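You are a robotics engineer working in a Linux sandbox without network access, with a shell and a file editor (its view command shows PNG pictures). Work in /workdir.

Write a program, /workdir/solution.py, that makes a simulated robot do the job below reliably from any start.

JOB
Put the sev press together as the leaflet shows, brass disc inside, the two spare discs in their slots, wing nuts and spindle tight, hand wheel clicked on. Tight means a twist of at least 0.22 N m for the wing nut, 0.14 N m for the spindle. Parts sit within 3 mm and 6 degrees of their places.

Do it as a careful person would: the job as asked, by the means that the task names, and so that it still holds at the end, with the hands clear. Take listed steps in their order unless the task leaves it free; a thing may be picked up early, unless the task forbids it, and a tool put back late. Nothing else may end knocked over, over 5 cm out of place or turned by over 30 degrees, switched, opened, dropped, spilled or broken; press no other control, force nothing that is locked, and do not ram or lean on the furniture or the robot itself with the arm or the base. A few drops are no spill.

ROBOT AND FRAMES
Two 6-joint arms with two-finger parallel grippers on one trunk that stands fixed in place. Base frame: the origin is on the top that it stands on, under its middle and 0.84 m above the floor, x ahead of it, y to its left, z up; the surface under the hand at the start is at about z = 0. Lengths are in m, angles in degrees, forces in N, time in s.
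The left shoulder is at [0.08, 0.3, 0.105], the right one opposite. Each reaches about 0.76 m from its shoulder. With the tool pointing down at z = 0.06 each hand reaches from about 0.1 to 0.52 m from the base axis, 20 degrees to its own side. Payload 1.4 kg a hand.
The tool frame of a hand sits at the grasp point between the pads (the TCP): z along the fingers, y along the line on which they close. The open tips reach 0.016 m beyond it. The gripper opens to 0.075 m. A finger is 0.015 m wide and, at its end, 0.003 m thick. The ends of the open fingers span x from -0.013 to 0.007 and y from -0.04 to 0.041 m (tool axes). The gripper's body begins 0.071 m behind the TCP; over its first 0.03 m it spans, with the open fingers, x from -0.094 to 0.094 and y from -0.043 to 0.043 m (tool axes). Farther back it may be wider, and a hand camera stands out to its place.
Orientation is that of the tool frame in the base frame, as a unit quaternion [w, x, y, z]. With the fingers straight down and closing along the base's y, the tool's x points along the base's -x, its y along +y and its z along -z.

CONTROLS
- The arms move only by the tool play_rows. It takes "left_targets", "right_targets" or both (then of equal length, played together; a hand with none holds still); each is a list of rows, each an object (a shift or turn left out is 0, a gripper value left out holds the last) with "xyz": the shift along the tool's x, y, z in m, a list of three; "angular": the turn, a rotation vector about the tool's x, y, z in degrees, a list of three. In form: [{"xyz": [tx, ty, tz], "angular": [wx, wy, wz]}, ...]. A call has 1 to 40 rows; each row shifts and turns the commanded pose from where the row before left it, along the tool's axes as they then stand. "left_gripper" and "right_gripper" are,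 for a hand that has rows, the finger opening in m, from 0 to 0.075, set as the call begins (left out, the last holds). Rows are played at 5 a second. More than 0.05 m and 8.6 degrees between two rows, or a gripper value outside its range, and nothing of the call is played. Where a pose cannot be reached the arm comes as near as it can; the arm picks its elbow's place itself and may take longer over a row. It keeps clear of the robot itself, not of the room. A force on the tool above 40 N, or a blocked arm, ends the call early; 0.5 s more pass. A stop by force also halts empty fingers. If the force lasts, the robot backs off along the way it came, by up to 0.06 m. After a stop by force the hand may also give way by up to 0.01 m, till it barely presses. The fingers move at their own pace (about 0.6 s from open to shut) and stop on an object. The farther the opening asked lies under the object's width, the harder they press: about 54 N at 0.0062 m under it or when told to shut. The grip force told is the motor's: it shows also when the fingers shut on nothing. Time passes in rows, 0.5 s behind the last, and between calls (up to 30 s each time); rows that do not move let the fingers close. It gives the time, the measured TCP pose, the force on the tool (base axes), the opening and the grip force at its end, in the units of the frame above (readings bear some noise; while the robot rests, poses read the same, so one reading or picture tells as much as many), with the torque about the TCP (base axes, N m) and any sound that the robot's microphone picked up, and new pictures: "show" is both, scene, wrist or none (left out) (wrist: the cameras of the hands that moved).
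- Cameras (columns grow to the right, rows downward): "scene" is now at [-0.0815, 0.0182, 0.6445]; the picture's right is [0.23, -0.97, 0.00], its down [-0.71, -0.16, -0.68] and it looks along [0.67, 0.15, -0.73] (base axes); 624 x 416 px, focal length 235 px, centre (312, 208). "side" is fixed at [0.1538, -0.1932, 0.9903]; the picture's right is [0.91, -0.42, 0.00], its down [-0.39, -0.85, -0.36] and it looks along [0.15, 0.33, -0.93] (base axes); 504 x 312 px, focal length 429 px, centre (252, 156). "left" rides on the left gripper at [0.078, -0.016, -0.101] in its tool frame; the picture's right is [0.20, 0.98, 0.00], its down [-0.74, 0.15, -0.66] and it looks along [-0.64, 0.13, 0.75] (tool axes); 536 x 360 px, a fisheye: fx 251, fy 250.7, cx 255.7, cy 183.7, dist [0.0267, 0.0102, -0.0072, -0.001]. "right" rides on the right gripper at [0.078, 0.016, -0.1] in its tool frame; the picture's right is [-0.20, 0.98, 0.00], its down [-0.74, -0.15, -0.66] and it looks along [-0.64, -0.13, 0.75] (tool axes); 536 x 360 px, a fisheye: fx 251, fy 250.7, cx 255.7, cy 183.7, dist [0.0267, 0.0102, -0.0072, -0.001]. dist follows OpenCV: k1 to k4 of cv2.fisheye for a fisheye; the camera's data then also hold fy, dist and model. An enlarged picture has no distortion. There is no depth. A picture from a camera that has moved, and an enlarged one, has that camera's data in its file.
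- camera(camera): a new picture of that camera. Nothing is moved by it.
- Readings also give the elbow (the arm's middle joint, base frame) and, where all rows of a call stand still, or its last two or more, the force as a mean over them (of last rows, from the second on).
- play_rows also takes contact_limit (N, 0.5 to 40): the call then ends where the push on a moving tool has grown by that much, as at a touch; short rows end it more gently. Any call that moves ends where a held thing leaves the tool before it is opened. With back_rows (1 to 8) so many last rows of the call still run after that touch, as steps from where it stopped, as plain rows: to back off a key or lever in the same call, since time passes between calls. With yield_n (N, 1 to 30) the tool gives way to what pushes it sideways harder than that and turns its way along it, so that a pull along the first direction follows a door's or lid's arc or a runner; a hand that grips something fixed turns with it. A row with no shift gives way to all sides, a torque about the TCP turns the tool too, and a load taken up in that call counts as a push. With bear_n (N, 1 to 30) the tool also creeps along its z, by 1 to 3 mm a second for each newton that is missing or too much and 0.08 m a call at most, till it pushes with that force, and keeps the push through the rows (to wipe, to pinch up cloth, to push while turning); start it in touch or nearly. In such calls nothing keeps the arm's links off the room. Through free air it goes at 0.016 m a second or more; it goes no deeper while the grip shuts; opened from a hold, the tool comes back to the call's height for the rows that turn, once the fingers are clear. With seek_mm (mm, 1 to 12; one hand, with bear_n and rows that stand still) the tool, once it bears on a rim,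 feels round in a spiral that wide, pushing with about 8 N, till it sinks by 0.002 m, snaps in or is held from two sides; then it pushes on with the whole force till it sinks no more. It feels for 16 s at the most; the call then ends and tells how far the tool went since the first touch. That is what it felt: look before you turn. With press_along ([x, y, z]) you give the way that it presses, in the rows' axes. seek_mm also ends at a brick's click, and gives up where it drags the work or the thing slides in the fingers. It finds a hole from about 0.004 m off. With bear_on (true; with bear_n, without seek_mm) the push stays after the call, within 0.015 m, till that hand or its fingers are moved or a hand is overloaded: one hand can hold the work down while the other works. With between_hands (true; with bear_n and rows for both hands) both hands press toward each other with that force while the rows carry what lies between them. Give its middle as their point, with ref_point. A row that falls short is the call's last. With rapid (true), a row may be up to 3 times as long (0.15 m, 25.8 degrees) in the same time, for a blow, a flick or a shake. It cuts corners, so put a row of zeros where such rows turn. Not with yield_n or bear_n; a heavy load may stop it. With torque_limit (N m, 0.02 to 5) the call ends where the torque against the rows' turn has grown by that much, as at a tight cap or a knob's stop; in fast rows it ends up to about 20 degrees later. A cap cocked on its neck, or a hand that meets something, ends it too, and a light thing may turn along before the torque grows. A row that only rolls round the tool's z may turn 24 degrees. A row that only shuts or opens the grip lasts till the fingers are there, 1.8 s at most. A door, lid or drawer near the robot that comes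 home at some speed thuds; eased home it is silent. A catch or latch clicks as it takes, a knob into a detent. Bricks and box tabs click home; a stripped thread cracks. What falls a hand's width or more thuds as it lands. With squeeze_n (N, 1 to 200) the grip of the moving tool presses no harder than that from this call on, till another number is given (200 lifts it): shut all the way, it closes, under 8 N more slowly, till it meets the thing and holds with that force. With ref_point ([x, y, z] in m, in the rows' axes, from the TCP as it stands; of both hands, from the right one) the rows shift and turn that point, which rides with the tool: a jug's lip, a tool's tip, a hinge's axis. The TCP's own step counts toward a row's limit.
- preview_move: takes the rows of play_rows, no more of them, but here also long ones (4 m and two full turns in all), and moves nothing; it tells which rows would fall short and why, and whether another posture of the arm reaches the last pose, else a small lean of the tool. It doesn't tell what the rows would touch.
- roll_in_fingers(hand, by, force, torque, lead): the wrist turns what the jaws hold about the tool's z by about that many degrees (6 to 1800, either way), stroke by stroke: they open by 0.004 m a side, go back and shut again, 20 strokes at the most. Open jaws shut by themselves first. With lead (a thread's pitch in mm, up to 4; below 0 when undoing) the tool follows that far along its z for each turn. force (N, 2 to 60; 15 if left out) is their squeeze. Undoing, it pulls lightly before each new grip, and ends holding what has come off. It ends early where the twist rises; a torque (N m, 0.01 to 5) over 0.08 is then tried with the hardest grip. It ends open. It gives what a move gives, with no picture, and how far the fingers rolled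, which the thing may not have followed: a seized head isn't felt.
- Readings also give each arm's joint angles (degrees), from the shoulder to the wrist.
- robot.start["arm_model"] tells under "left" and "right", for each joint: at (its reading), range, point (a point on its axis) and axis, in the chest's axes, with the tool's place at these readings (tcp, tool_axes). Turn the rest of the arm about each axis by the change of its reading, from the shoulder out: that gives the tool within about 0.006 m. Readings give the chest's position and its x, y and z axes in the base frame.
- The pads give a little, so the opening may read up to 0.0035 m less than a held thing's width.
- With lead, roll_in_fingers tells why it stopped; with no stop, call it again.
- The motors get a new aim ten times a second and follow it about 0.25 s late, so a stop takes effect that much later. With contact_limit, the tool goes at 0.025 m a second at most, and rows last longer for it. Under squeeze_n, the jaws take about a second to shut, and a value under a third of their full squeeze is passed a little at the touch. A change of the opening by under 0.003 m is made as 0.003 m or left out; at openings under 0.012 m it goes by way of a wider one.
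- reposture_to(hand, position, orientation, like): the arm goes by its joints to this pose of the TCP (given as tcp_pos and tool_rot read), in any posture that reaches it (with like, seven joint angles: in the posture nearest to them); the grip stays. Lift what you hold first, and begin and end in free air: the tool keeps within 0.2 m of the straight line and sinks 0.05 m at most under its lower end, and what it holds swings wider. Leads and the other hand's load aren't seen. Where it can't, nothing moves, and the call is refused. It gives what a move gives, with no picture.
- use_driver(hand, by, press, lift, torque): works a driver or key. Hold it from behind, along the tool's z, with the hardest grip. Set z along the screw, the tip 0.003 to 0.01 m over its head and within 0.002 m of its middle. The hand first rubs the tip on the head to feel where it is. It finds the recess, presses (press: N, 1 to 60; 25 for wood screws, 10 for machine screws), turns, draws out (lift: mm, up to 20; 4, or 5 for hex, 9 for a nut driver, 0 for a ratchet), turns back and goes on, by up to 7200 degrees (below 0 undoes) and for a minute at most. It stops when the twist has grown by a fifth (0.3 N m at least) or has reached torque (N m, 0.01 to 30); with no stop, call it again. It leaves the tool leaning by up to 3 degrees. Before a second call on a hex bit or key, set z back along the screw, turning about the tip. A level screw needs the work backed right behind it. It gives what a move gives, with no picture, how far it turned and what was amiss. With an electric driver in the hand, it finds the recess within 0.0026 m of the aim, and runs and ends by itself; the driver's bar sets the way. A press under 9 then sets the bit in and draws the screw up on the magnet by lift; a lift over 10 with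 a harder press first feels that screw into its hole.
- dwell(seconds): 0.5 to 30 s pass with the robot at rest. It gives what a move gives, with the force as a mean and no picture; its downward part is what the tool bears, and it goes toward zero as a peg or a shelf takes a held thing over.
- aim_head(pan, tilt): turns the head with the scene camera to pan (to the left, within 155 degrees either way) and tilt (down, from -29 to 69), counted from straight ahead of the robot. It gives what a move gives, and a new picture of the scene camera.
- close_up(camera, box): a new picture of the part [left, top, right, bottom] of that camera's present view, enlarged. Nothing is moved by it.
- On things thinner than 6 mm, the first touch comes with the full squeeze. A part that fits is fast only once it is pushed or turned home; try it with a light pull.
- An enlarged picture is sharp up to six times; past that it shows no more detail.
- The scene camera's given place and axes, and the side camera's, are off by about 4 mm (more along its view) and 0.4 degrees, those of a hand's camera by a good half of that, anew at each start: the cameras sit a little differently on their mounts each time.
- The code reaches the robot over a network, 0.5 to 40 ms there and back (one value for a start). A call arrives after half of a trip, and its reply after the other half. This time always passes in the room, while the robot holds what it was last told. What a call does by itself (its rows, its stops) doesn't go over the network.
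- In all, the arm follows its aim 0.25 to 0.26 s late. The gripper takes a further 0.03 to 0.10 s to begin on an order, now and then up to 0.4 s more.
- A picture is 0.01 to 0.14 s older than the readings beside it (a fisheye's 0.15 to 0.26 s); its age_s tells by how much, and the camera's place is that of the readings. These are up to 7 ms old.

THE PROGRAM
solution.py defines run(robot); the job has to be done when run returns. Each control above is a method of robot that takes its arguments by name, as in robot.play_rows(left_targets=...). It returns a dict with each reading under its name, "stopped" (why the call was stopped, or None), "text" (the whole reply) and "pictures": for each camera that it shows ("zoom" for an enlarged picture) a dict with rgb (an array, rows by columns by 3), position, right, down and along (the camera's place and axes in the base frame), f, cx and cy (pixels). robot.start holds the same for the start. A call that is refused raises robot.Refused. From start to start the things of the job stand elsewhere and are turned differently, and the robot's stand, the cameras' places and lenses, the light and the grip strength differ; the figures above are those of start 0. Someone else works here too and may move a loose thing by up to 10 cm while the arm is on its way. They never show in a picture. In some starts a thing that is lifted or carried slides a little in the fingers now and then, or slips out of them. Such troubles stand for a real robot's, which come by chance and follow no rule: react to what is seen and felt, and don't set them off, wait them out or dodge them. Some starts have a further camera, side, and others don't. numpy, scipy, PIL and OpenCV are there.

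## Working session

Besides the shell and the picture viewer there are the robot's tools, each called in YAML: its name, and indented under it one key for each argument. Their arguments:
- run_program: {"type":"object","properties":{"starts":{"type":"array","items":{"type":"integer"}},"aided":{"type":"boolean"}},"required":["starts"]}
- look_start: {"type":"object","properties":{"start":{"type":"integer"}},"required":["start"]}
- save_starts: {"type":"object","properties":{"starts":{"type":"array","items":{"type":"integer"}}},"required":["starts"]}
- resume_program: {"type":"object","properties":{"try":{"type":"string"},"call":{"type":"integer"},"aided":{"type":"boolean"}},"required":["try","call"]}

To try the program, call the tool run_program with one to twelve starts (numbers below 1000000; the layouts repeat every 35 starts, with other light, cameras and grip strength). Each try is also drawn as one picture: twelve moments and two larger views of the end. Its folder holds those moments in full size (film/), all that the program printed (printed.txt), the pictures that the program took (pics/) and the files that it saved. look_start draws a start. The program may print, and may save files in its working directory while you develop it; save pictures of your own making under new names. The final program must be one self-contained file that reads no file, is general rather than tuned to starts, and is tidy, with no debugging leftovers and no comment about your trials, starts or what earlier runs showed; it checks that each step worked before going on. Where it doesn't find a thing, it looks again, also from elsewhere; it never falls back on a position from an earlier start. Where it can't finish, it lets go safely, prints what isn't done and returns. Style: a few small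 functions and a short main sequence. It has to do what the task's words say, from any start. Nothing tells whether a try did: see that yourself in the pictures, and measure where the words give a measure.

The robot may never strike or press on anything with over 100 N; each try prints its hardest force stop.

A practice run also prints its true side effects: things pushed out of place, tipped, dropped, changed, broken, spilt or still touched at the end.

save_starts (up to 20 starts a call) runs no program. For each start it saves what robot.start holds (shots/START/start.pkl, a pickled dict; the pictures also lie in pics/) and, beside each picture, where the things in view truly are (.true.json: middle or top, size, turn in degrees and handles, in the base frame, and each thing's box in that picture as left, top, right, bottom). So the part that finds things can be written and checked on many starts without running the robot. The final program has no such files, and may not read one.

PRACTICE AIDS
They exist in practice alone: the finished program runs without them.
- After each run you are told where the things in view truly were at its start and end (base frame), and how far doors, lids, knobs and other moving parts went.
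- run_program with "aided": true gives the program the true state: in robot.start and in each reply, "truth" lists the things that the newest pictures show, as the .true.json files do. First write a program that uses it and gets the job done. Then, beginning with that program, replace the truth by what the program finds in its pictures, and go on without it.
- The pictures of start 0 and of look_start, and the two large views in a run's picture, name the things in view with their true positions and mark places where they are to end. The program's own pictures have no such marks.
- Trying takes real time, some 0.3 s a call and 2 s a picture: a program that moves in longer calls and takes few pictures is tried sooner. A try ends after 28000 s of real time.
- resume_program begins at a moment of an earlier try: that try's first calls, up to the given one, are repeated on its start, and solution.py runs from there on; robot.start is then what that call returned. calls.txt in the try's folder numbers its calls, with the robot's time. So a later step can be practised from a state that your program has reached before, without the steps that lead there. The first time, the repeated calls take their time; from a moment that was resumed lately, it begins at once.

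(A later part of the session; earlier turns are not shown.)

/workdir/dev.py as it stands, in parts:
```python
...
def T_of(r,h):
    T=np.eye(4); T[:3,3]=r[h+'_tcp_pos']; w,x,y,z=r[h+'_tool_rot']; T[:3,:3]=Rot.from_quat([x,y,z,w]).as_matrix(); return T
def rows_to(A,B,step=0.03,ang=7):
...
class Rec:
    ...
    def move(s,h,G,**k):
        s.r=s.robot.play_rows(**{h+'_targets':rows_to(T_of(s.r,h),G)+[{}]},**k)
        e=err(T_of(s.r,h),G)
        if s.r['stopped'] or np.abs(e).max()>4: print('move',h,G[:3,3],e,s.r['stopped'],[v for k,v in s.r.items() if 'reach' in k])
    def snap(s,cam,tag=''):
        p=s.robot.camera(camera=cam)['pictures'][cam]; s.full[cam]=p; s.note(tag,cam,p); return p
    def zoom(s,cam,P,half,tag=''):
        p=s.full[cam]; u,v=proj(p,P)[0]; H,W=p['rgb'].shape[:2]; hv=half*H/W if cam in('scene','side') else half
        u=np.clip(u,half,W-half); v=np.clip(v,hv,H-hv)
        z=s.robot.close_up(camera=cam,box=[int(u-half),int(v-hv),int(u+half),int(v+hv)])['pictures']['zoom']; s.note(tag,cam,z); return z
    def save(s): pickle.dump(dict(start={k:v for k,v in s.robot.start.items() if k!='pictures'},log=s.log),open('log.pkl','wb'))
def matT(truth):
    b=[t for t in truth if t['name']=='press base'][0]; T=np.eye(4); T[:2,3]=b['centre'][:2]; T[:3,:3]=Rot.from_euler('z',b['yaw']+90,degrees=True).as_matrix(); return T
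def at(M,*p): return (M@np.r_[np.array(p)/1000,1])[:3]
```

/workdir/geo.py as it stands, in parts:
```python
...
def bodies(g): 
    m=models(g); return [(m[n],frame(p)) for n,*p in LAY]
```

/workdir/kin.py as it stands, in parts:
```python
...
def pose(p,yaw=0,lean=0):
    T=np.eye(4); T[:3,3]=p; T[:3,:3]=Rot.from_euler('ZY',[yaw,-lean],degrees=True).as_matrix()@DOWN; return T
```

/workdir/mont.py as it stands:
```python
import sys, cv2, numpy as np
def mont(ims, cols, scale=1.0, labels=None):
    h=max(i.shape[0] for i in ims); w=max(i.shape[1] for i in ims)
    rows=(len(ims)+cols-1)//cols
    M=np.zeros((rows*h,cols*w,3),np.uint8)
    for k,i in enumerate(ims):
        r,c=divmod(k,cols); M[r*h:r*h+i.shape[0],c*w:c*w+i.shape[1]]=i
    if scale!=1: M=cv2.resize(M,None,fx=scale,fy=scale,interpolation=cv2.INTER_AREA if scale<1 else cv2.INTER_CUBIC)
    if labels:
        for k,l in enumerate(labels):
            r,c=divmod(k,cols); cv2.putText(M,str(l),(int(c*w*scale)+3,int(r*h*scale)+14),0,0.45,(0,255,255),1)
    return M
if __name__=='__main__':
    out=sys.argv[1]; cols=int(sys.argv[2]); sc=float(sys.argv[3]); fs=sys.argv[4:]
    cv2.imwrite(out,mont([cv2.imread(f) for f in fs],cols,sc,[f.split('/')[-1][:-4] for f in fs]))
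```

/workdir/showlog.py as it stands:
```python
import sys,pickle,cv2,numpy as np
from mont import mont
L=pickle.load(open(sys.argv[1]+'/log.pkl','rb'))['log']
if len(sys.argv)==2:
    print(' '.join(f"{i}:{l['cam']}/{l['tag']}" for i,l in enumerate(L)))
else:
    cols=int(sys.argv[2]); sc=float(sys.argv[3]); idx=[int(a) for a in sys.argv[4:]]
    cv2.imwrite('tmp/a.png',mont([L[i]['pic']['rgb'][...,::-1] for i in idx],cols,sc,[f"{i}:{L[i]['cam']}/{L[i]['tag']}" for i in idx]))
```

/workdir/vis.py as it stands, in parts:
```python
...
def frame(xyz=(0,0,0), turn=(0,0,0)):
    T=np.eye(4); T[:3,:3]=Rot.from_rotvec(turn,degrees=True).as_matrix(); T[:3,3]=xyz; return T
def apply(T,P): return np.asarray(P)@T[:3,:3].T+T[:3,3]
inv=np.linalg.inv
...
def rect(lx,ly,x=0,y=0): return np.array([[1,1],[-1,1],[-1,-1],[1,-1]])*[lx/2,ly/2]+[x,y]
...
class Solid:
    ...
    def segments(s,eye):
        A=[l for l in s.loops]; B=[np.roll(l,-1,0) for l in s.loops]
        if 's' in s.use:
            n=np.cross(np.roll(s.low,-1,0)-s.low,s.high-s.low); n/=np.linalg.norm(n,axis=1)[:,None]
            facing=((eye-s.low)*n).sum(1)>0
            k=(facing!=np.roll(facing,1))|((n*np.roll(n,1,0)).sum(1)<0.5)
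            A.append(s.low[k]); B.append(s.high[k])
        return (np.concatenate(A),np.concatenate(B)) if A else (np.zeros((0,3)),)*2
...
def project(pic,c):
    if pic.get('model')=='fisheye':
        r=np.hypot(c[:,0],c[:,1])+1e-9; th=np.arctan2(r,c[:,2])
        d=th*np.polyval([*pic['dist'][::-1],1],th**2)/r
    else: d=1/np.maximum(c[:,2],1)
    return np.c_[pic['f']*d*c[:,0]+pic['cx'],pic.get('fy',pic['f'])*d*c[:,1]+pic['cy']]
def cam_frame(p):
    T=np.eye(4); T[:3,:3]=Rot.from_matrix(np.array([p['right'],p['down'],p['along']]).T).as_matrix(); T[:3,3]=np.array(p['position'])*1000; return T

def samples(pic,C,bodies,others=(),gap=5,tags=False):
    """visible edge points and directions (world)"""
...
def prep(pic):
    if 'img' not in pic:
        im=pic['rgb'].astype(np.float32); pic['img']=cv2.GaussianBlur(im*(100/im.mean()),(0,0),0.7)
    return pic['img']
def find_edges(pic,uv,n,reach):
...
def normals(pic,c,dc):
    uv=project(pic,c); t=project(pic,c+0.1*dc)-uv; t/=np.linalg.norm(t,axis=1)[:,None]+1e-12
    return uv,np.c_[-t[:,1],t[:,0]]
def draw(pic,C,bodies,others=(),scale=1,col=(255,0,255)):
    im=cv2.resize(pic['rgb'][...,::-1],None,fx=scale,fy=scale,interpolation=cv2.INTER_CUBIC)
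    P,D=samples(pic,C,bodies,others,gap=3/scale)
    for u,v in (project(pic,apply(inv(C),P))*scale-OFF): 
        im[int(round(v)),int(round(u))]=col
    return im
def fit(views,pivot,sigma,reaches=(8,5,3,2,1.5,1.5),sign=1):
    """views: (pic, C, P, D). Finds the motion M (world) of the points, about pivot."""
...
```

View /workdir/tmp/a.png

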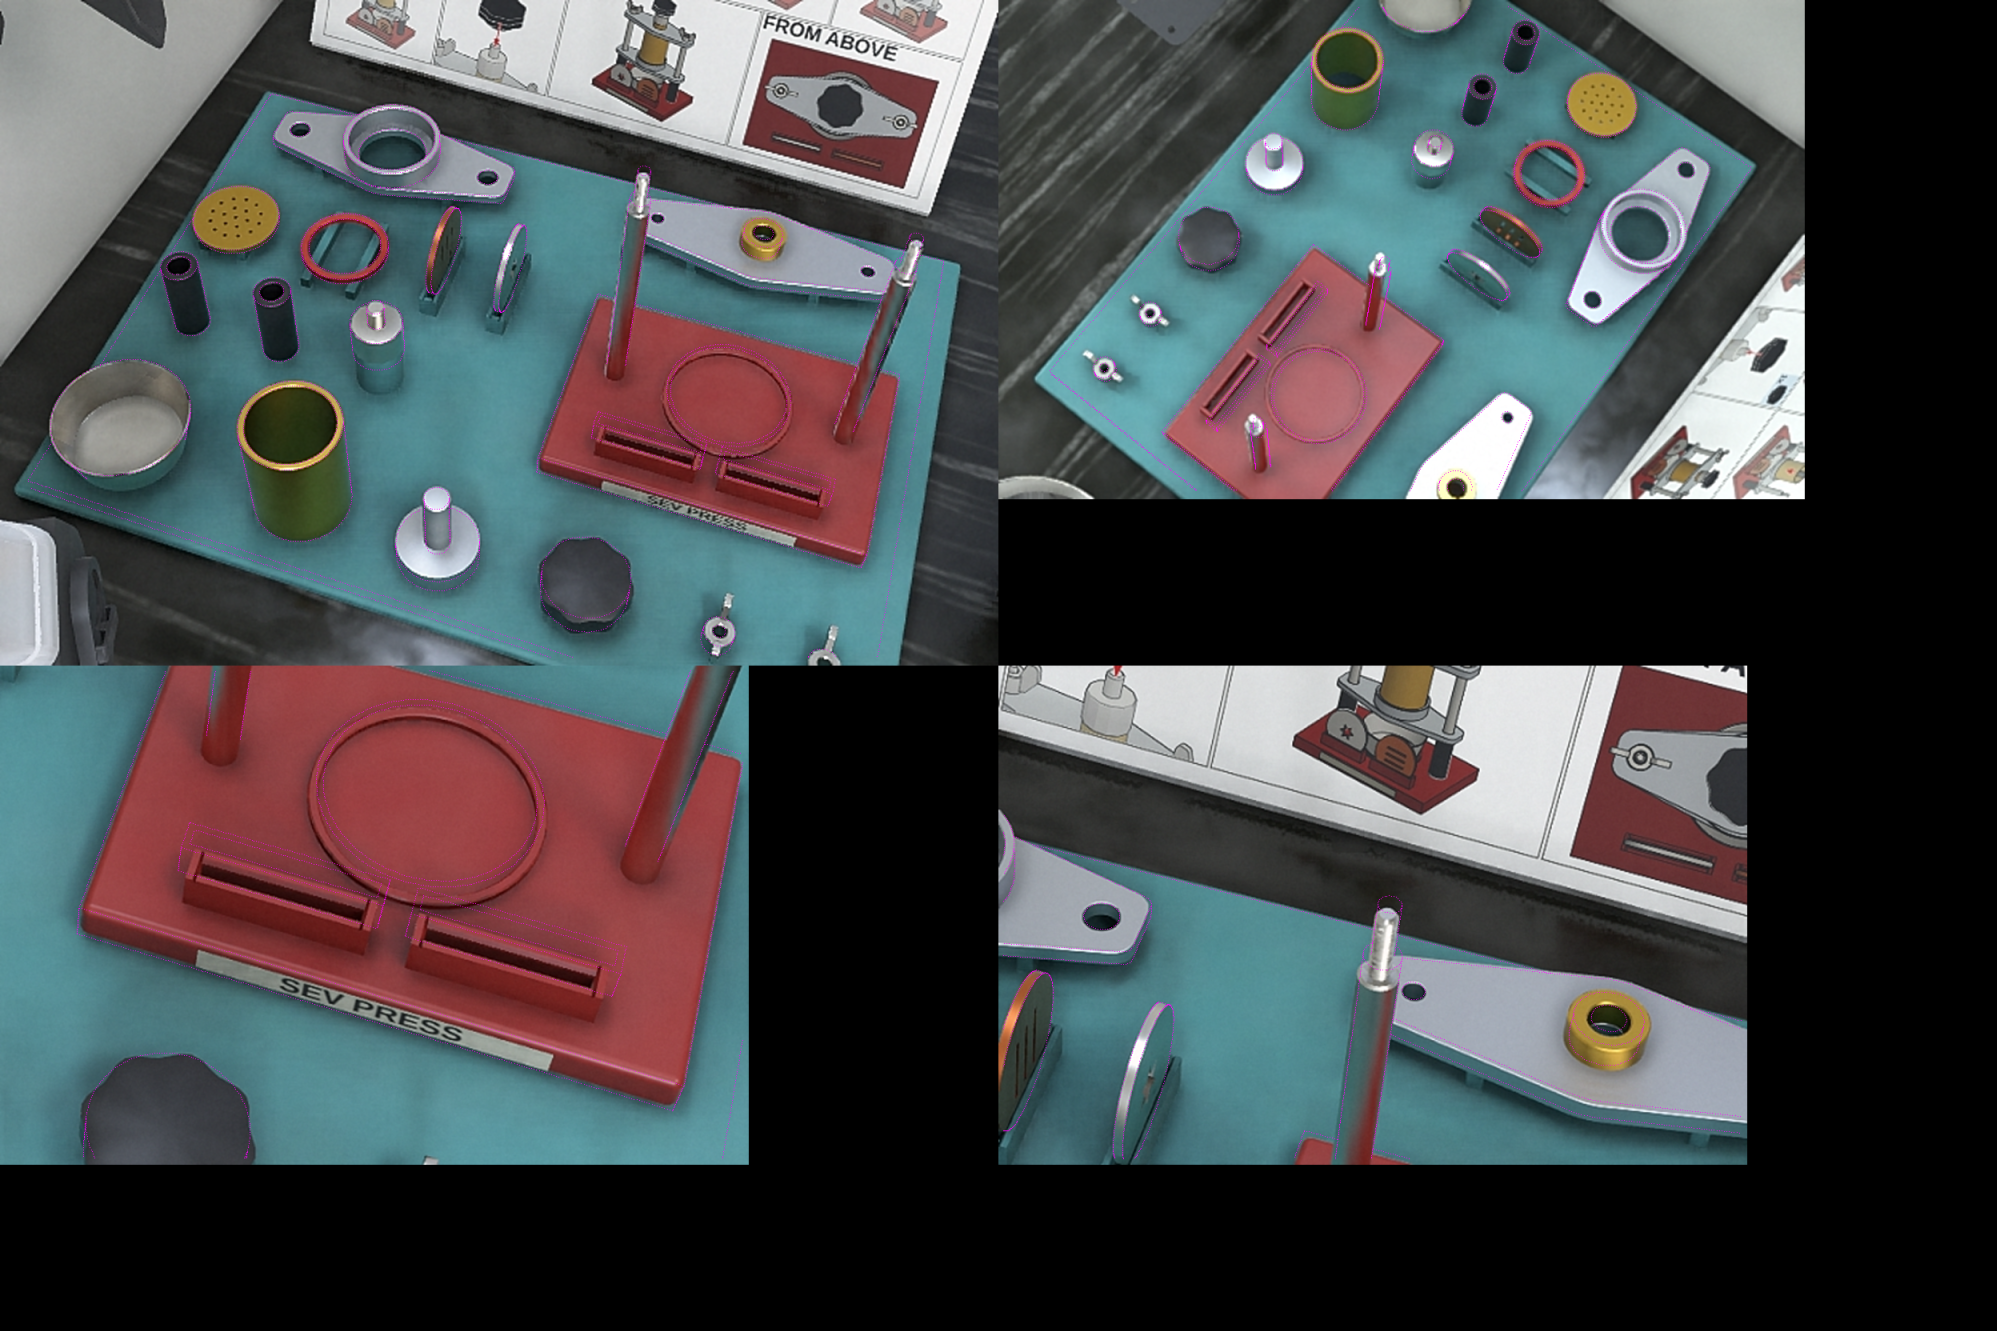

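```bash
cd /workdir; cat > solution.py <<'EOF'
import sys; sys.path.insert(0,'/workdir')
from dev import *
def run(robot):
    R=Rec(robot); M=matT(robot.start['truth'])
    R.move('left',pose([0.33,0.31,0.22],0,22)); R.move('left',pose([0.3,0.2,0.33],-20,60))
    for w in (0.075,0.05,0.025,0.0):
        R.r=robot.play_rows(left_targets=[{}]*5,left_gripper=w); R.snap('left',f'w{w}')
        T=T_of(R.r,'left'); R.zoom('left',T[:3,3],60,'tip'); R.zoom('left',T[:3,3]-0.02*T[:3,2],130,'fing')
    R.r=robot.play_rows(left_targets=[{}]*5,left_gripper=0.075)
    R.r=robot.aim_head(pan=10,tilt=35)
    for G in (pose([0.3,0.05,0.33],-70,45),pose([0.3,0.15,0.30],0,35),pose([0.25,0.0,0.33],-70,90)):
        R.move('left',G); T=T_of(R.r,'left')
        for c in ('scene','side'):
            R.snap(c); R.zoom(c,T[:3,3]-0.07*T[:3,2],120,'grip')
    R.move('left',pose([0.33,0.25,0.28],0,35))
    rng=np.random.default_rng(0)
    for k in range(24):
        if k%2: p=(rng.uniform(-40,20),rng.uniform(-60,60),rng.uniform(230,260)); yaw=rng.uniform(-60,10); lean=rng.uniform(28,34)
        else: p=(rng.uniform(-120,100),rng.uniform(170,260),rng.uniform(120,160)); yaw=rng.uniform(-40,10); lean=rng.uniform(10,30)
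        R.move('left',pose(at(M,-30,170,240),-10,25))
        R.move('left',pose(at(M,*p),yaw,lean)); R.r=robot.play_rows(left_targets=[{}]); R.snap('left','cal')
    R.save()
EOF
```

```text
(no output)
```

run_program:
  starts: [12,5]
  aided: true

```text
start 12: the program ran to its end; ended at 131 s after 132 calls; force stops 0; side effects: none; picture: runs/006_start12/film.png
truly, at the start (base frame, m): press base middle [0.365, 0.19, 0.092], turned -90.0 degrees; catch bowl middle [0.255, 0.486, 0.021], turned -90.0 degrees; black spacer middle [0.34, 0.49, 0.033], turned -90.0 degrees; black spacer middle [0.339, 0.435, 0.033], turned -90.0 degrees; disc cradle middle [0.489, 0.424, 0.026], turned -90.0 degrees; brass sev disc middle [0.412, 0.494, 0.018], turned -90.0 degrees; steel star disc middle [0.416, 0.324, 0.033], turned 180.0 degrees; copper ribbon disc middle [0.416, 0.364, 0.033], turned 180.0 degrees; red sealing ring middle [0.411, 0.424, 0.018], turned -90.0 degrees; brass barrel middle [0.254, 0.386, 0.043], turned -90.0 degrees; piston middle [0.247, 0.309, 0.035], turned -90.0 degrees; top bridge middle [0.488, 0.194, 0.025], turned -90.0 degrees; wing nut middle [0.246, 0.166, 0.018], turned 0.0 degrees; wing nut middle [0.245, 0.116, 0.018], turned 0.0 degrees; spindle middle [0.339, 0.375, 0.039], turned -90.0 degrees; black hand wheel middle [0.246, 0.233, 0.02], turned -90.0 degrees
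truly, at the end (base frame, m): press base middle [0.365, 0.19, 0.092], turned -90.0 degrees; catch bowl middle [0.255, 0.486, 0.021], turned -90.0 degrees; black spacer middle [0.34, 0.49, 0.033], turned -90.0 degrees; black spacer middle [0.339, 0.435, 0.033], turned -90.0 degrees; disc cradle middle [0.489, 0.424, 0.026], turned -90.0 degrees; brass sev disc middle [0.412, 0.494, 0.018], turned -90.0 degrees; steel star disc middle [0.416, 0.324, 0.033], turned 180.0 degrees; copper ribbon disc middle [0.416, 0.364, 0.033], turned 180.0 degrees; red sealing ring middle [0.411, 0.424, 0.018], turned -90.0 degrees; brass barrel middle [0.254, 0.386, 0.043], turned -90.0 degrees; piston middle [0.247, 0.309, 0.035], turned -90.0 degrees; top bridge middle [0.488, 0.194, 0.025], turned -90.0 degrees; wing nut middle [0.246, 0.166, 0.018], turned 0.0 degrees; wing nut middle [0.245, 0.116, 0.018], turned 0.0 degrees; spindle middle [0.339, 0.375, 0.039], turned -90.0 degrees; black hand wheel middle [0.246, 0.233, 0.02], turned -90.0 degrees

start 5: the program ran to its end; ended at 128 s after 132 calls; force stops 0; side effects: none; picture: runs/006_start5/film.png
truly, at the start (base frame, m): press base middle [0.351, 0.071, 0.092], turned -83.0 degrees; catch bowl middle [0.203, 0.349, 0.021], turned -83.0 degrees; black spacer middle [0.287, 0.365, 0.033], turned -83.0 degrees; black spacer middle [0.294, 0.31, 0.033], turned -83.0 degrees; disc cradle middle [0.444, 0.319, 0.026], turned -83.0 degrees; brass sev disc middle [0.358, 0.379, 0.018], turned -83.0 degrees; steel star disc middle [0.384, 0.211, 0.033], turned -173.0 degrees; copper ribbon disc middle [0.379, 0.251, 0.033], turned -173.0 degrees; red sealing ring middle [0.366, 0.31, 0.018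], turned -83.0 degrees; brass barrel middle [0.216, 0.25, 0.043], turned -83.0 degrees; piston middle [0.218, 0.173, 0.035], turned -83.0 degrees; top bridge middle [0.473, 0.091, 0.025], turned -83.0 degrees; wing nut middle [0.237, 0.031, 0.018], turned 7.0 degrees; wing nut middle [0.243, -0.019, 0.018], turned 7.0 degrees; spindle middle [0.301, 0.251, 0.039], turned -83.0 degrees; black hand wheel middle [0.228, 0.097, 0.02], turned -83.0 degrees
truly, at the end (base frame, m): press base middle [0.351, 0.071, 0.092], turned -83.0 degrees; catch bowl middle [0.203, 0.349, 0.021], turned -83.0 degrees; black spacer middle [0.287, 0.365, 0.033], turned -83.0 degrees; black spacer middle [0.294, 0.31, 0.033], turned -83.0 degrees; disc cradle middle [0.444, 0.319, 0.026], turned -83.0 degrees; brass sev disc middle [0.358, 0.379, 0.018], turned -83.0 degrees; steel star disc middle [0.384, 0.211, 0.033], turned -173.0 degrees; copper ribbon disc middle [0.379, 0.251, 0.033], turned -173.0 degrees; red sealing ring middle [0.366, 0.31, 0.018], turned -83.0 degrees; brass barrel middle [0.216, 0.25, 0.043], turned -83.0 degrees; piston middle [0.218, 0.173, 0.035], turned -83.0 degrees; top bridge middle [0.473, 0.091, 0.025], turned -83.0 degrees; wing nut middle [0.237, 0.031, 0.018], turned 7.0 degrees; wing nut middle [0.243, -0.019, 0.018], turned 7.0 degrees; spindle middle [0.301, 0.251, 0.039], turned -83.0 degrees; black hand wheel middle [0.228, 0.097, 0.02], turned -83.0 degrees
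move left [0.25 0.   0.33] [ 28.5   78.   -17.3   17.72  25.46  33.42] stopped in row 8 (left hand): the arm was blocked (forearm on something outside); the commanded pose is now the measured one []
move left [0.3005 0.2361 0.24  ] [ 1.69 -4.28  2.1   0.08 -0.06 -0.44] None []
move left [0.3005 0.2361 0.24  ] [-0.11  1.82 -5.3  -0.65  0.14 -0.25] None []
move left [0.3734 0.0313 0.2592] [-6.14  9.51 -0.48  0.09  0.42 -0.59] None ['row 8 (row 8: joint 4 at its end (1 is at the shoulder); short by 0.008 m and 1.0 degrees)']
move left [0.3005 0.2361 0.24  ] [ 5.19  0.02  0.6   0.2  -0.77  0.3 ] None []
move left [0.345  0.2441 0.1488] [-4.12  1.49  2.43  0.2  -0.13  0.6 ] None []
```

```bash
cd /workdir; python3 showlog.py runs/006_start12 | cut -c1-420; python3 showlog.py runs/006_start12 3 1 2 8 1 13 17 21 15 19 23
```

```text
0:left/w0.075 1:left/tip 2:left/fing 3:left/w0.05 4:left/tip 5:left/fing 6:left/w0.025 7:left/tip 8:left/fing 9:left/w0.0 10:left/tip 11:left/fing 12:scene/ 13:scene/grip 14:side/ 15:side/grip 16:scene/ 17:scene/grip 18:side/ 19:side/grip 20:scene/ 21:scene/grip 22:side/ 23:side/grip 24:left/cal 25:left/cal 26:left/cal 27:left/cal 28:left/cal 29:left/cal 30:left/cal 31:left/cal 32:left/cal 33:left/cal 34:left/cal 35:
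```

View /workdir/tmp/a.png

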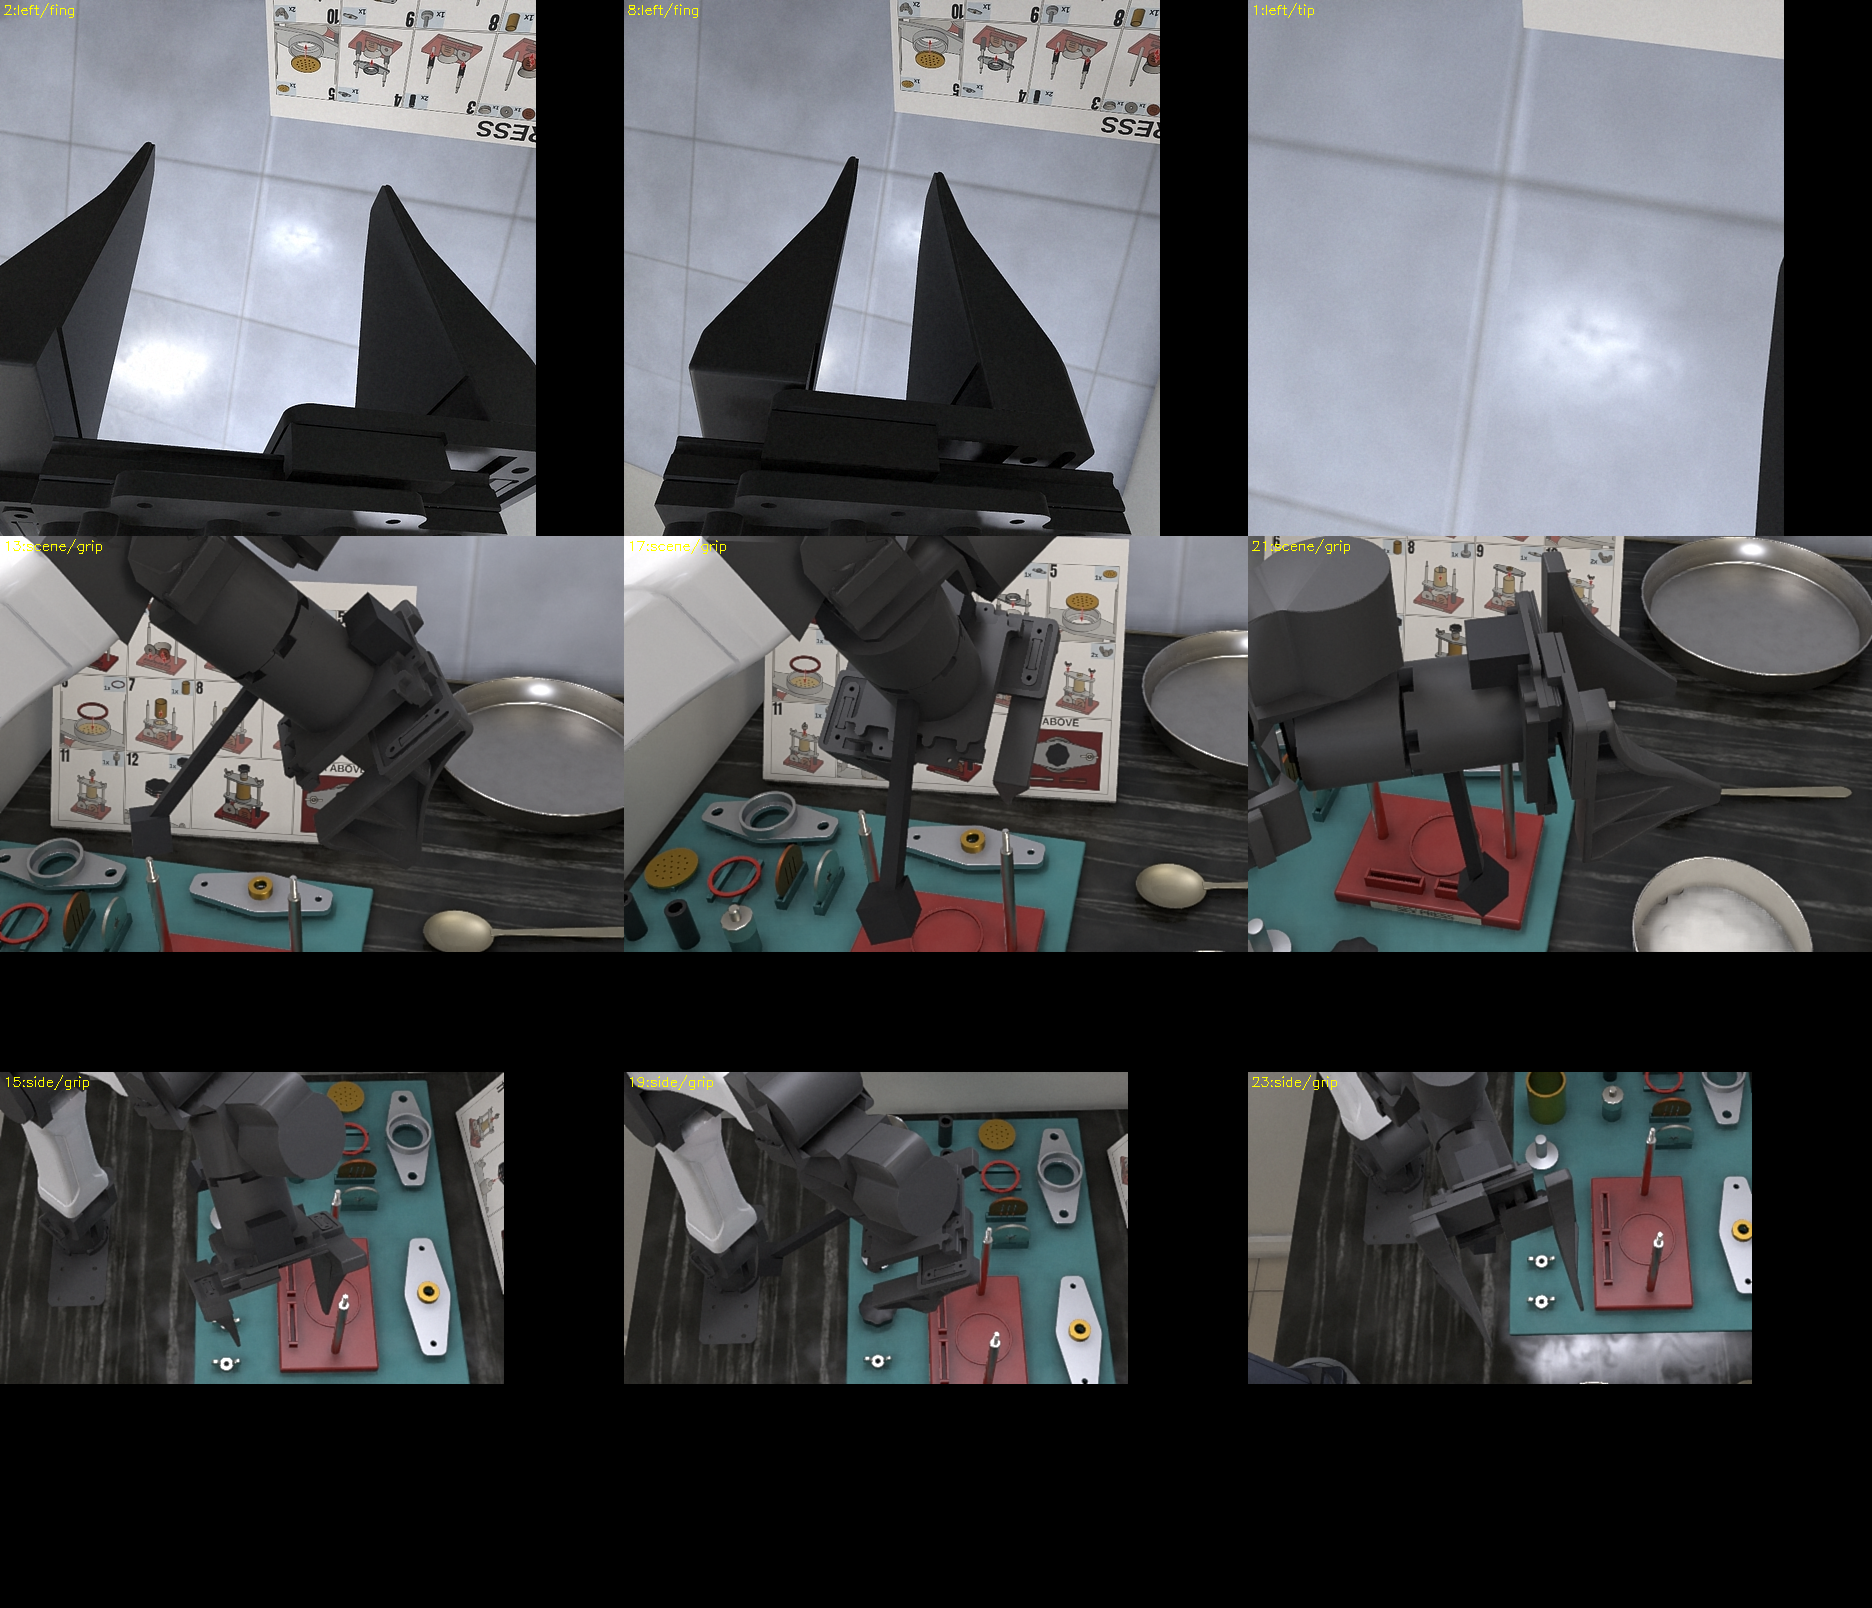

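```bash
cd /workdir; cat > t2.py <<'EOF'
from geo import *; import pickle; from dev import T_of
np.set_printoptions(precision=1,suppress=True,linewidth=170)
L=pickle.load(open('runs/006_start12/log.pkl','rb'))['log']
def ray(i,uv):
    p=L[i]['pic']; T=T_of(L[i]['r'],'left'); T[:3,3]*=1000; C=inv(T)@cam_frame(p)
    return C[:3,3],C[:3,:3]@[(uv[0]-p['cx'])/p['f'],(uv[1]-p['cy'])/p['f'],1], L[i]['r']['left_grip_width']*500
def tri(s,a,b):
    o1,d1,w1=ray(2,a); o2,d2,w2=ray(8,b); o1=o1-[0,s*w1,0]; o2=o2-[0,s*w2,0]
    t=np.linalg.lstsq(np.c_[d1,-d2],o2-o1,rcond=None)[0]; return o1+t[0]*d1,o2+t[1]*d2
def onplane(s,i,a,th=0):
    o,d,w=ray(i,a); return o+d*(s*(w+th)-o[1])/d[1]
print(ray(2,(0,0)))
for n,s,a,b in [('tipL',-1,(152,143),(232,157)),('kneeL',-1,(107,188),(199,208)),('innerL',-1,(38,363),(181,385)),('tipR',1,(387,186),(315,173)),('farknee',1,(371,208),(302,205)),('kneeR',1,(428,243),(345,231)),('outR',1,(535,365),(434,350)),('slotR',1,(467,377),(354,365))]:
    print(n,*tri(s,a,b))
for a in [(387,186),(371,208),(365,280),(357,405),(440,320),(488,418)]: print(a,onplane(1,2,a))
for a in [(154,145),(154,178),(128,310),(98,437),(100,250),(38,363),(55,435)]: print(a,onplane(-1,2,a))
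EOF
python3 t2.py
```

```text
(array([  77.8,  -16.6, -100.4]), array([-0.4, -0.6,  1.1]), 37.5)
tipL [ 7.2 -0.7 15.3] [ 7.4 -0.7 15.4]
kneeL [ 5.2 -7.9 -7.8] [ 4.1 -8.  -8.7]
innerL [  5.9  -4.9 -60.4] [  5.4  -4.9 -61.4]
tipR [ 6.7  1.6 15.1] [ 7.   1.6 15.3]
farknee [-4.1  0.3 16.5] [-6.3  0.6 14.8]
kneeR [  6.7   8.  -11.5] [  6.6   8.  -11.6]
outR [  5.4  23.7 -48. ] [  5.9  23.7 -47.4]
slotR [  6.5   3.7 -53.9] [  6.5   3.7 -53.9]
(387, 186) [ 8.7 37.5 11.9]
(371, 208) [-3.6 37.5 15.8]
(365, 280) [-19.5  37.5  -3.9]
(357, 405) [-43.   37.5 -36.2]
(440, 320) [  9.6  37.5 -42. ]
(488, 418) [ 12.3  37.5 -65.6]
(154, 145) [  7.  -37.5  14.7]
(154, 178) [ -6.7 -37.5  16.6]
(128, 310) [-31.4 -37.5 -19.3]
(98, 437) [-43.9 -37.5 -52. ]
(100, 250) [ 14.3 -37.5 -39.7]
(38, 363) [ 19.5 -37.5 -68. ]
(55, 435) [ -2.4 -37.5 -68.8]
```

```bash
cd /workdir; cat >> geo.py <<'EOF'
def span(x0,x1,y0,y1): return rect(x1-x0,abs(y1-y0),(x0+x1)/2,(y0+y1)/2)
def gripper(width):
    cuts=[(16,-6,7,2.5),(-10,-25,7,8),(-48,-52,8,24),(-68,-70,20,28)]; out=[]
    for s in(1,-1):
        o=[span(a,b,s*width/2,s*(width/2+t)) for z,a,b,t in cuts]
        out+=[Solid(o[i+1],cuts[i+1][0],cuts[i][0],top=o[i]) for i in range(3)]
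    return out+[Solid(span(-90,8,-60,60),-100,-62)]
def tool_of(r,h):
    T=np.eye(4); T[:3,3]=np.array(r[h+'_tcp_pos'])*1000; T[:3,:3]=Rot.from_quat(r[h+'_tool_rot'],scalar_first=True).as_matrix(); return T
def coarse(pic,C,P,D,amp=7,stepd=0.7):
    img=cv2.GaussianBlur(prep(pic),(0,0),1.2); gx=cv2.Sobel(img,-1,1,0)/8; gy=cv2.Sobel(img,-1,0,1)/8
    xx,xy,yy=(gx*gx).sum(2),(gx*gy).sum(2),(gy*gy).sum(2); H,W=xx.shape
    c=apply(inv(C),P); uv,n=normals(pic,c,D@C[:3,:3]); best=[]
    J=np.stack([(project(pic,apply(frame(turn=e*0.01),c))-uv)/0.01 for e in np.eye(3)],2)
    a=np.arange(-amp,amp+.01,stepd); g=np.stack(np.meshgrid(a,a,a[::2]),-1).reshape(-1,3)
    q=np.rint(uv[None]+np.einsum('nij,gj->gni',J,g)-.5).astype(int); u=q[...,0].clip(0,W-1); v=q[...,1].clip(0,H-1)
    al=xx[v,u]*n[:,0]**2+2*xy[v,u]*n[:,0]*n[:,1]+yy[v,u]*n[:,1]**2
    sc=((2*al-xx[v,u]-yy[v,u])/(xx[v,u]+yy[v,u]+10)).mean(1)
    return C@inv(frame(turn=g[sc.argmax()])),sc.max()
def localize(p,C,B,others,amp=7):
    if amp:
        P,D=samples(p,C,B,others(C),gap=7); C,s0=coarse(p,C,P,D,amp)
    for reaches in((5,4,3),(3,2,1.5,1.2)):
        Mo,x,sc,sd=fit([(p,C,*samples(p,C,B,others(C),gap=4))],C,[10,10,10,3,3,3],reaches); C=inv(Mo)@C
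    return C,sc,sd
EOF
cat > ba.py <<'EOF'
from geo import *; import pickle,sys,time; from mont import mont
np.set_printoptions(precision=2,suppress=True,linewidth=170)
def groups(run,skip=()):
    d=pickle.load(open(run+'/log.pkl','rb')); L=d['log']
    b=d['start']['truth'][0]; M=frame((b['centre'][0]*1000,b['centre'][1]*1000,0),(0,0,b['yaw']+90)); out=[]
    for i,l in enumerate(L):
        p=l['pic']; p['id']=i; C=inv(M)@cam_frame(p)
        if not out or out[-1]['cam']!=l['cam'] or np.abs(out[-1]['C0']-C).max()>1:
            g=dict(cam=l['cam'],C0=C,C=C,pics=[],r=l['r'],M=M,tag=l['tag'],i=i); out.append(g)
            if l['cam'] in('left','right'): g['mount']=inv(cam_frame(p))@tool_of(l['r'],l['cam']); g['grip']=gripper(l['r'][l['cam']+'_grip_width']*1000)
        out[-1]['pics'].append(p)
    return [g for g in out if g['i'] not in skip]
def others(g): return lambda C:[(g['grip'],C@g['mount'])] if 'grip' in g else []
def loc(g,B):
    p=g['pics'][0 if 'grip' in g else 1]
    g['C'],sc,sd=localize(p,g['C'],B,others(g),7 if 'grip' in g else 0); return sc,sd
def adjust(gs,G,bodies,keys,reaches):
    G=dict(G)
    for reach in reaches:
        B=bodies(G); Bs=[bodies({**G,k:G[k]+0.02}) for k in keys]; nk=len(keys); N=nk+6*len(gs)+2; H=np.eye(N)*1e-2; rhs=np.zeros(N); tot=[]
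        for gi,g in enumerate(gs):
            C=g['C']; Ci=inv(C); segs=[]
            for p in g['pics']:
                if 'grip' not in g and p is g['pics'][0]: continue
                P,D,Tg=samples(p,C,B,others(g)(C),gap=6,tags=True)
                if len(P)<5: continue
                c=apply(Ci,P); uv,n=normals(p,c,D@C[:3,:3]); sh=G['fx'] if 'dist' in p else 0, G['fy'] if 'dist' in p else 0
                d,w=find_edges(p,uv+sh,n,reach*(1 if p['f']>500 else 0.6)); w=w/(1+(d/(0.5*reach))**2)**2
                J=np.zeros((len(P),N))
                for j,e in enumerate(np.eye(6)): J[:,nk+6*gi+j]=((project(p,apply(inv(frame(e[:3]*.01,e[3:]*.01)),c))-uv)*n).sum(1)/.01
                for bi,si in {tuple(x) for x in Tg[:,:2].astype(int)}:
                    m=(Tg[:,0]==bi)&(Tg[:,1]==si); k=Tg[m,2].astype(int); f=Tg[m,3:4]; s0,T0=B[bi][0][si],B[bi][1]
                    for j,b in enumerate(Bs):
                        s,T=b[bi][0][si],b[bi][1]
                        if np.array_equal(T,T0) and len(s.low)==len(s0.low) and np.array_equal(s.low,s0.low) and np.array_equal(s.high,s0.high) and all(np.array_equal(a,b_) for a,b_ in zip(s.loops,s0.loops)): continue
                        A,Bq=s.segments(apply(inv(T),C[:3,3]))
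                        if k.max()>=len(A): continue
                        Q=apply(T,A[k]+f*(Bq-A)[k]); dq=((project(p,apply(Ci,Q))-uv[m])*n[m]).sum(1)/.02
                        J[m,j]=np.where(np.linalg.norm(Q-P[m],axis=1)<0.2,dq,0)
                if 'dist' in p: J[:,-2:]=n
                H+=(J.T*w)@J; rhs+=(J.T*w)@d; tot.append(w.mean())
        x=np.linalg.solve(H,rhs); sd=np.sqrt(np.diag(inv(H)))
        for k,v in zip(keys,x): G[k]+=v
        G['fx']+=x[-2]; G['fy']+=x[-1]
        for gi,g in enumerate(gs): e=x[nk+6*gi:nk+6*gi+6]; g['C']=g['C']@frame(e[:3],e[3:])
        print(reach,np.mean(tot).round(3),G['fx'],G['fy'],flush=True)
    print(' '.join(f'{k}={G[k]:.2f}'+(f'({s:.1f})' if s>0.15 else '') for k,s in zip(keys,sd)))
    return G
if __name__=='__main__':
    G.update(mx0=-157,my0=-110,px=11.5,sx=-37.5,sy=33,sl=57,sw=9,ro=32,ri=30,tip=174,fx=0,fy=0,bh=27,bw=26.5)
    gs=groups('runs/005_start9',skip=(76,)); B=bodies(G)
    for g in gs:
        t=time.time(); sc,sd=loc(g,B); E=g['C']@inv(g['C0'])
        print(g['i'],g['cam'],round(sc,2),g['C'][:3,3]-g['C0'][:3,3],Rot.from_matrix(E[:3,:3]).as_rotvec(degrees=True),sd,round(time.time()-t,2))
    G=adjust(gs,G,bodies,[k for k in G if k not in('fx','fy')],(8,6,4,3,2,2,1.5))
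    pickle.dump((G,gs),open('tmp/ba.pkl','wb'))
EOF
time python3 ba.py
```

```text
0 scene 0.63 [-0.19  7.21  5.77] [-0.29 -0.17 -0.04] [1.08 1.19 0.4  0.09 0.08 0.05] 0.11
19 side 0.7 [13.08  6.68 -0.83] [-0.53  0.97 -0.17] [2.34 4.11 0.93 0.22 0.13 0.07] 0.07
38 left 0.64 [ 1.23 -5.41  5.15] [2.3  0.29 0.64] [0.76 1.07 0.47 0.23 0.17 0.09] 0.39
45 left 0.63 [-0.27 -2.11  3.53] [ 2.01 -0.25  0.73] [0.47 0.72 0.39 0.15 0.1  0.08] 0.4
49 left 0.69 [ 2.43 -6.6   4.26] [2.59 0.43 0.87] [0.69 0.92 0.37 0.24 0.17 0.09] 0.23
53 left 0.62 [ 0.42 -1.42  3.29] [ 1.91 -0.35  0.75] [0.49 0.72 0.39 0.14 0.1  0.07] 0.37
54 left 0.67 [-2.65 -1.38  3.52] [ 1.69 -1.75  0.71] [0.47 0.57 0.27 0.12 0.09 0.07] 0.35
58 left 0.6 [-3.16  0.17  3.66] [ 1.11 -2.08  0.49] [0.56 0.69 0.37 0.16 0.12 0.07] 0.27
62 left 0.63 [-2.85 -0.85  3.6 ] [ 0.76 -1.24  0.92] [0.8  0.89 0.54 0.18 0.15 0.08] 0.28
66 left 0.64 [ 1.35 -2.07  5.47] [ 0.86 -0.69  1.33] [0.85 1.39 0.69 0.23 0.15 0.1 ] 0.25
71 right 0.59 [ 9.32 -4.5  -1.72] [-0.32  3.7   0.77] [0.73 1.17 0.81 0.18 0.13 0.13] 0.26
80 right 0.61 [ 9.13 -2.11 -6.09] [0.27 3.83 0.7 ] [0.6  0.82 0.57 0.16 0.12 0.12] 0.27
8 0.656 -0.023265132083063914 0.0070332478406659035
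6 0.698 -0.024773374447212566 -0.02506960985688291
4 0.664 -0.021786962529886635 -0.04716005296628706
3 0.624 -0.033654527601419 -0.055776410092185355
2 0.534 -0.041494354029067246 -0.06284855169177984
2 0.557 -0.04392821936800581 -0.06834435855809003
1.5 0.497 -0.04939324178052031 -0.0698599869037761
mx0=-156.77 mx1=161.08 my0=-109.62 my1=336.54 pz=20.01 px=8.16 py=62.06 pr=5.41 sh=155.43 sr=2.94 tip=174.19 ro=32.18 ri=32.13 rz=23.79 sx=-39.78 sy=32.12 sl=52.72 sw=8.12 sli=52.62 swi=8.13 sz=35.19 bo=36.12 bb=26.97(0.2) bf=28.00(10.0) bh=26.37 spo=9.84 spi=6.19 cw=30.09 ce=13.53 ct=5.70 cr=29.66 ci=26.51 cb=20.51 ch=6.27 cs=8.00(10.0) bw=27.46 be=13.38 bt=7.80 br=12.79 bi=6.80 bhh=3.73 ringi=21.48 bari=22.33 pt=14.39 ps=6.93 nr=7.17 nh=10.77 ni=3.48 s0=30.19 s1=47.33 sp=4.79 st=5.00(10.0) wr=22.22 w0=9.52(0.2)
real	0m24.980s
user	0m39.971s
sys	0m1.134s
```

```bash
cd /workdir; cat > t3.py <<'EOF'
from ba import *
G,gs=pickle.load(open('tmp/ba.pkl','rb')); B=bodies(G); ims=[]
def crop(i,box,scale):
    g=[g for g in gs if any(p['id']==i for p in g['pics'])][0]; p=[p for p in g['pics'] if p['id']==i][0]
    im=draw(p,g['C'],B,others(g)(g['C']),scale=scale); x,y,w,h=[int(v*scale) for v in box]; return im[y:y+h,x:x+w]
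if __name__=='__main__':
    for i,b in [(57,(230,130,250,250)),(15,(130,100,250,250)),(59,(100,150,320,250)),(50,(120,130,280,250)),(44,(170,10,250,250)),(64,(200,120,200,200))]:
        ims.append(crop(i,b,min(640/b[2],640/b[3])))
    cv2.imwrite('tmp/a.png',mont(ims,3,1))
EOF
python3 t3.py
```

```text
(no output)
```

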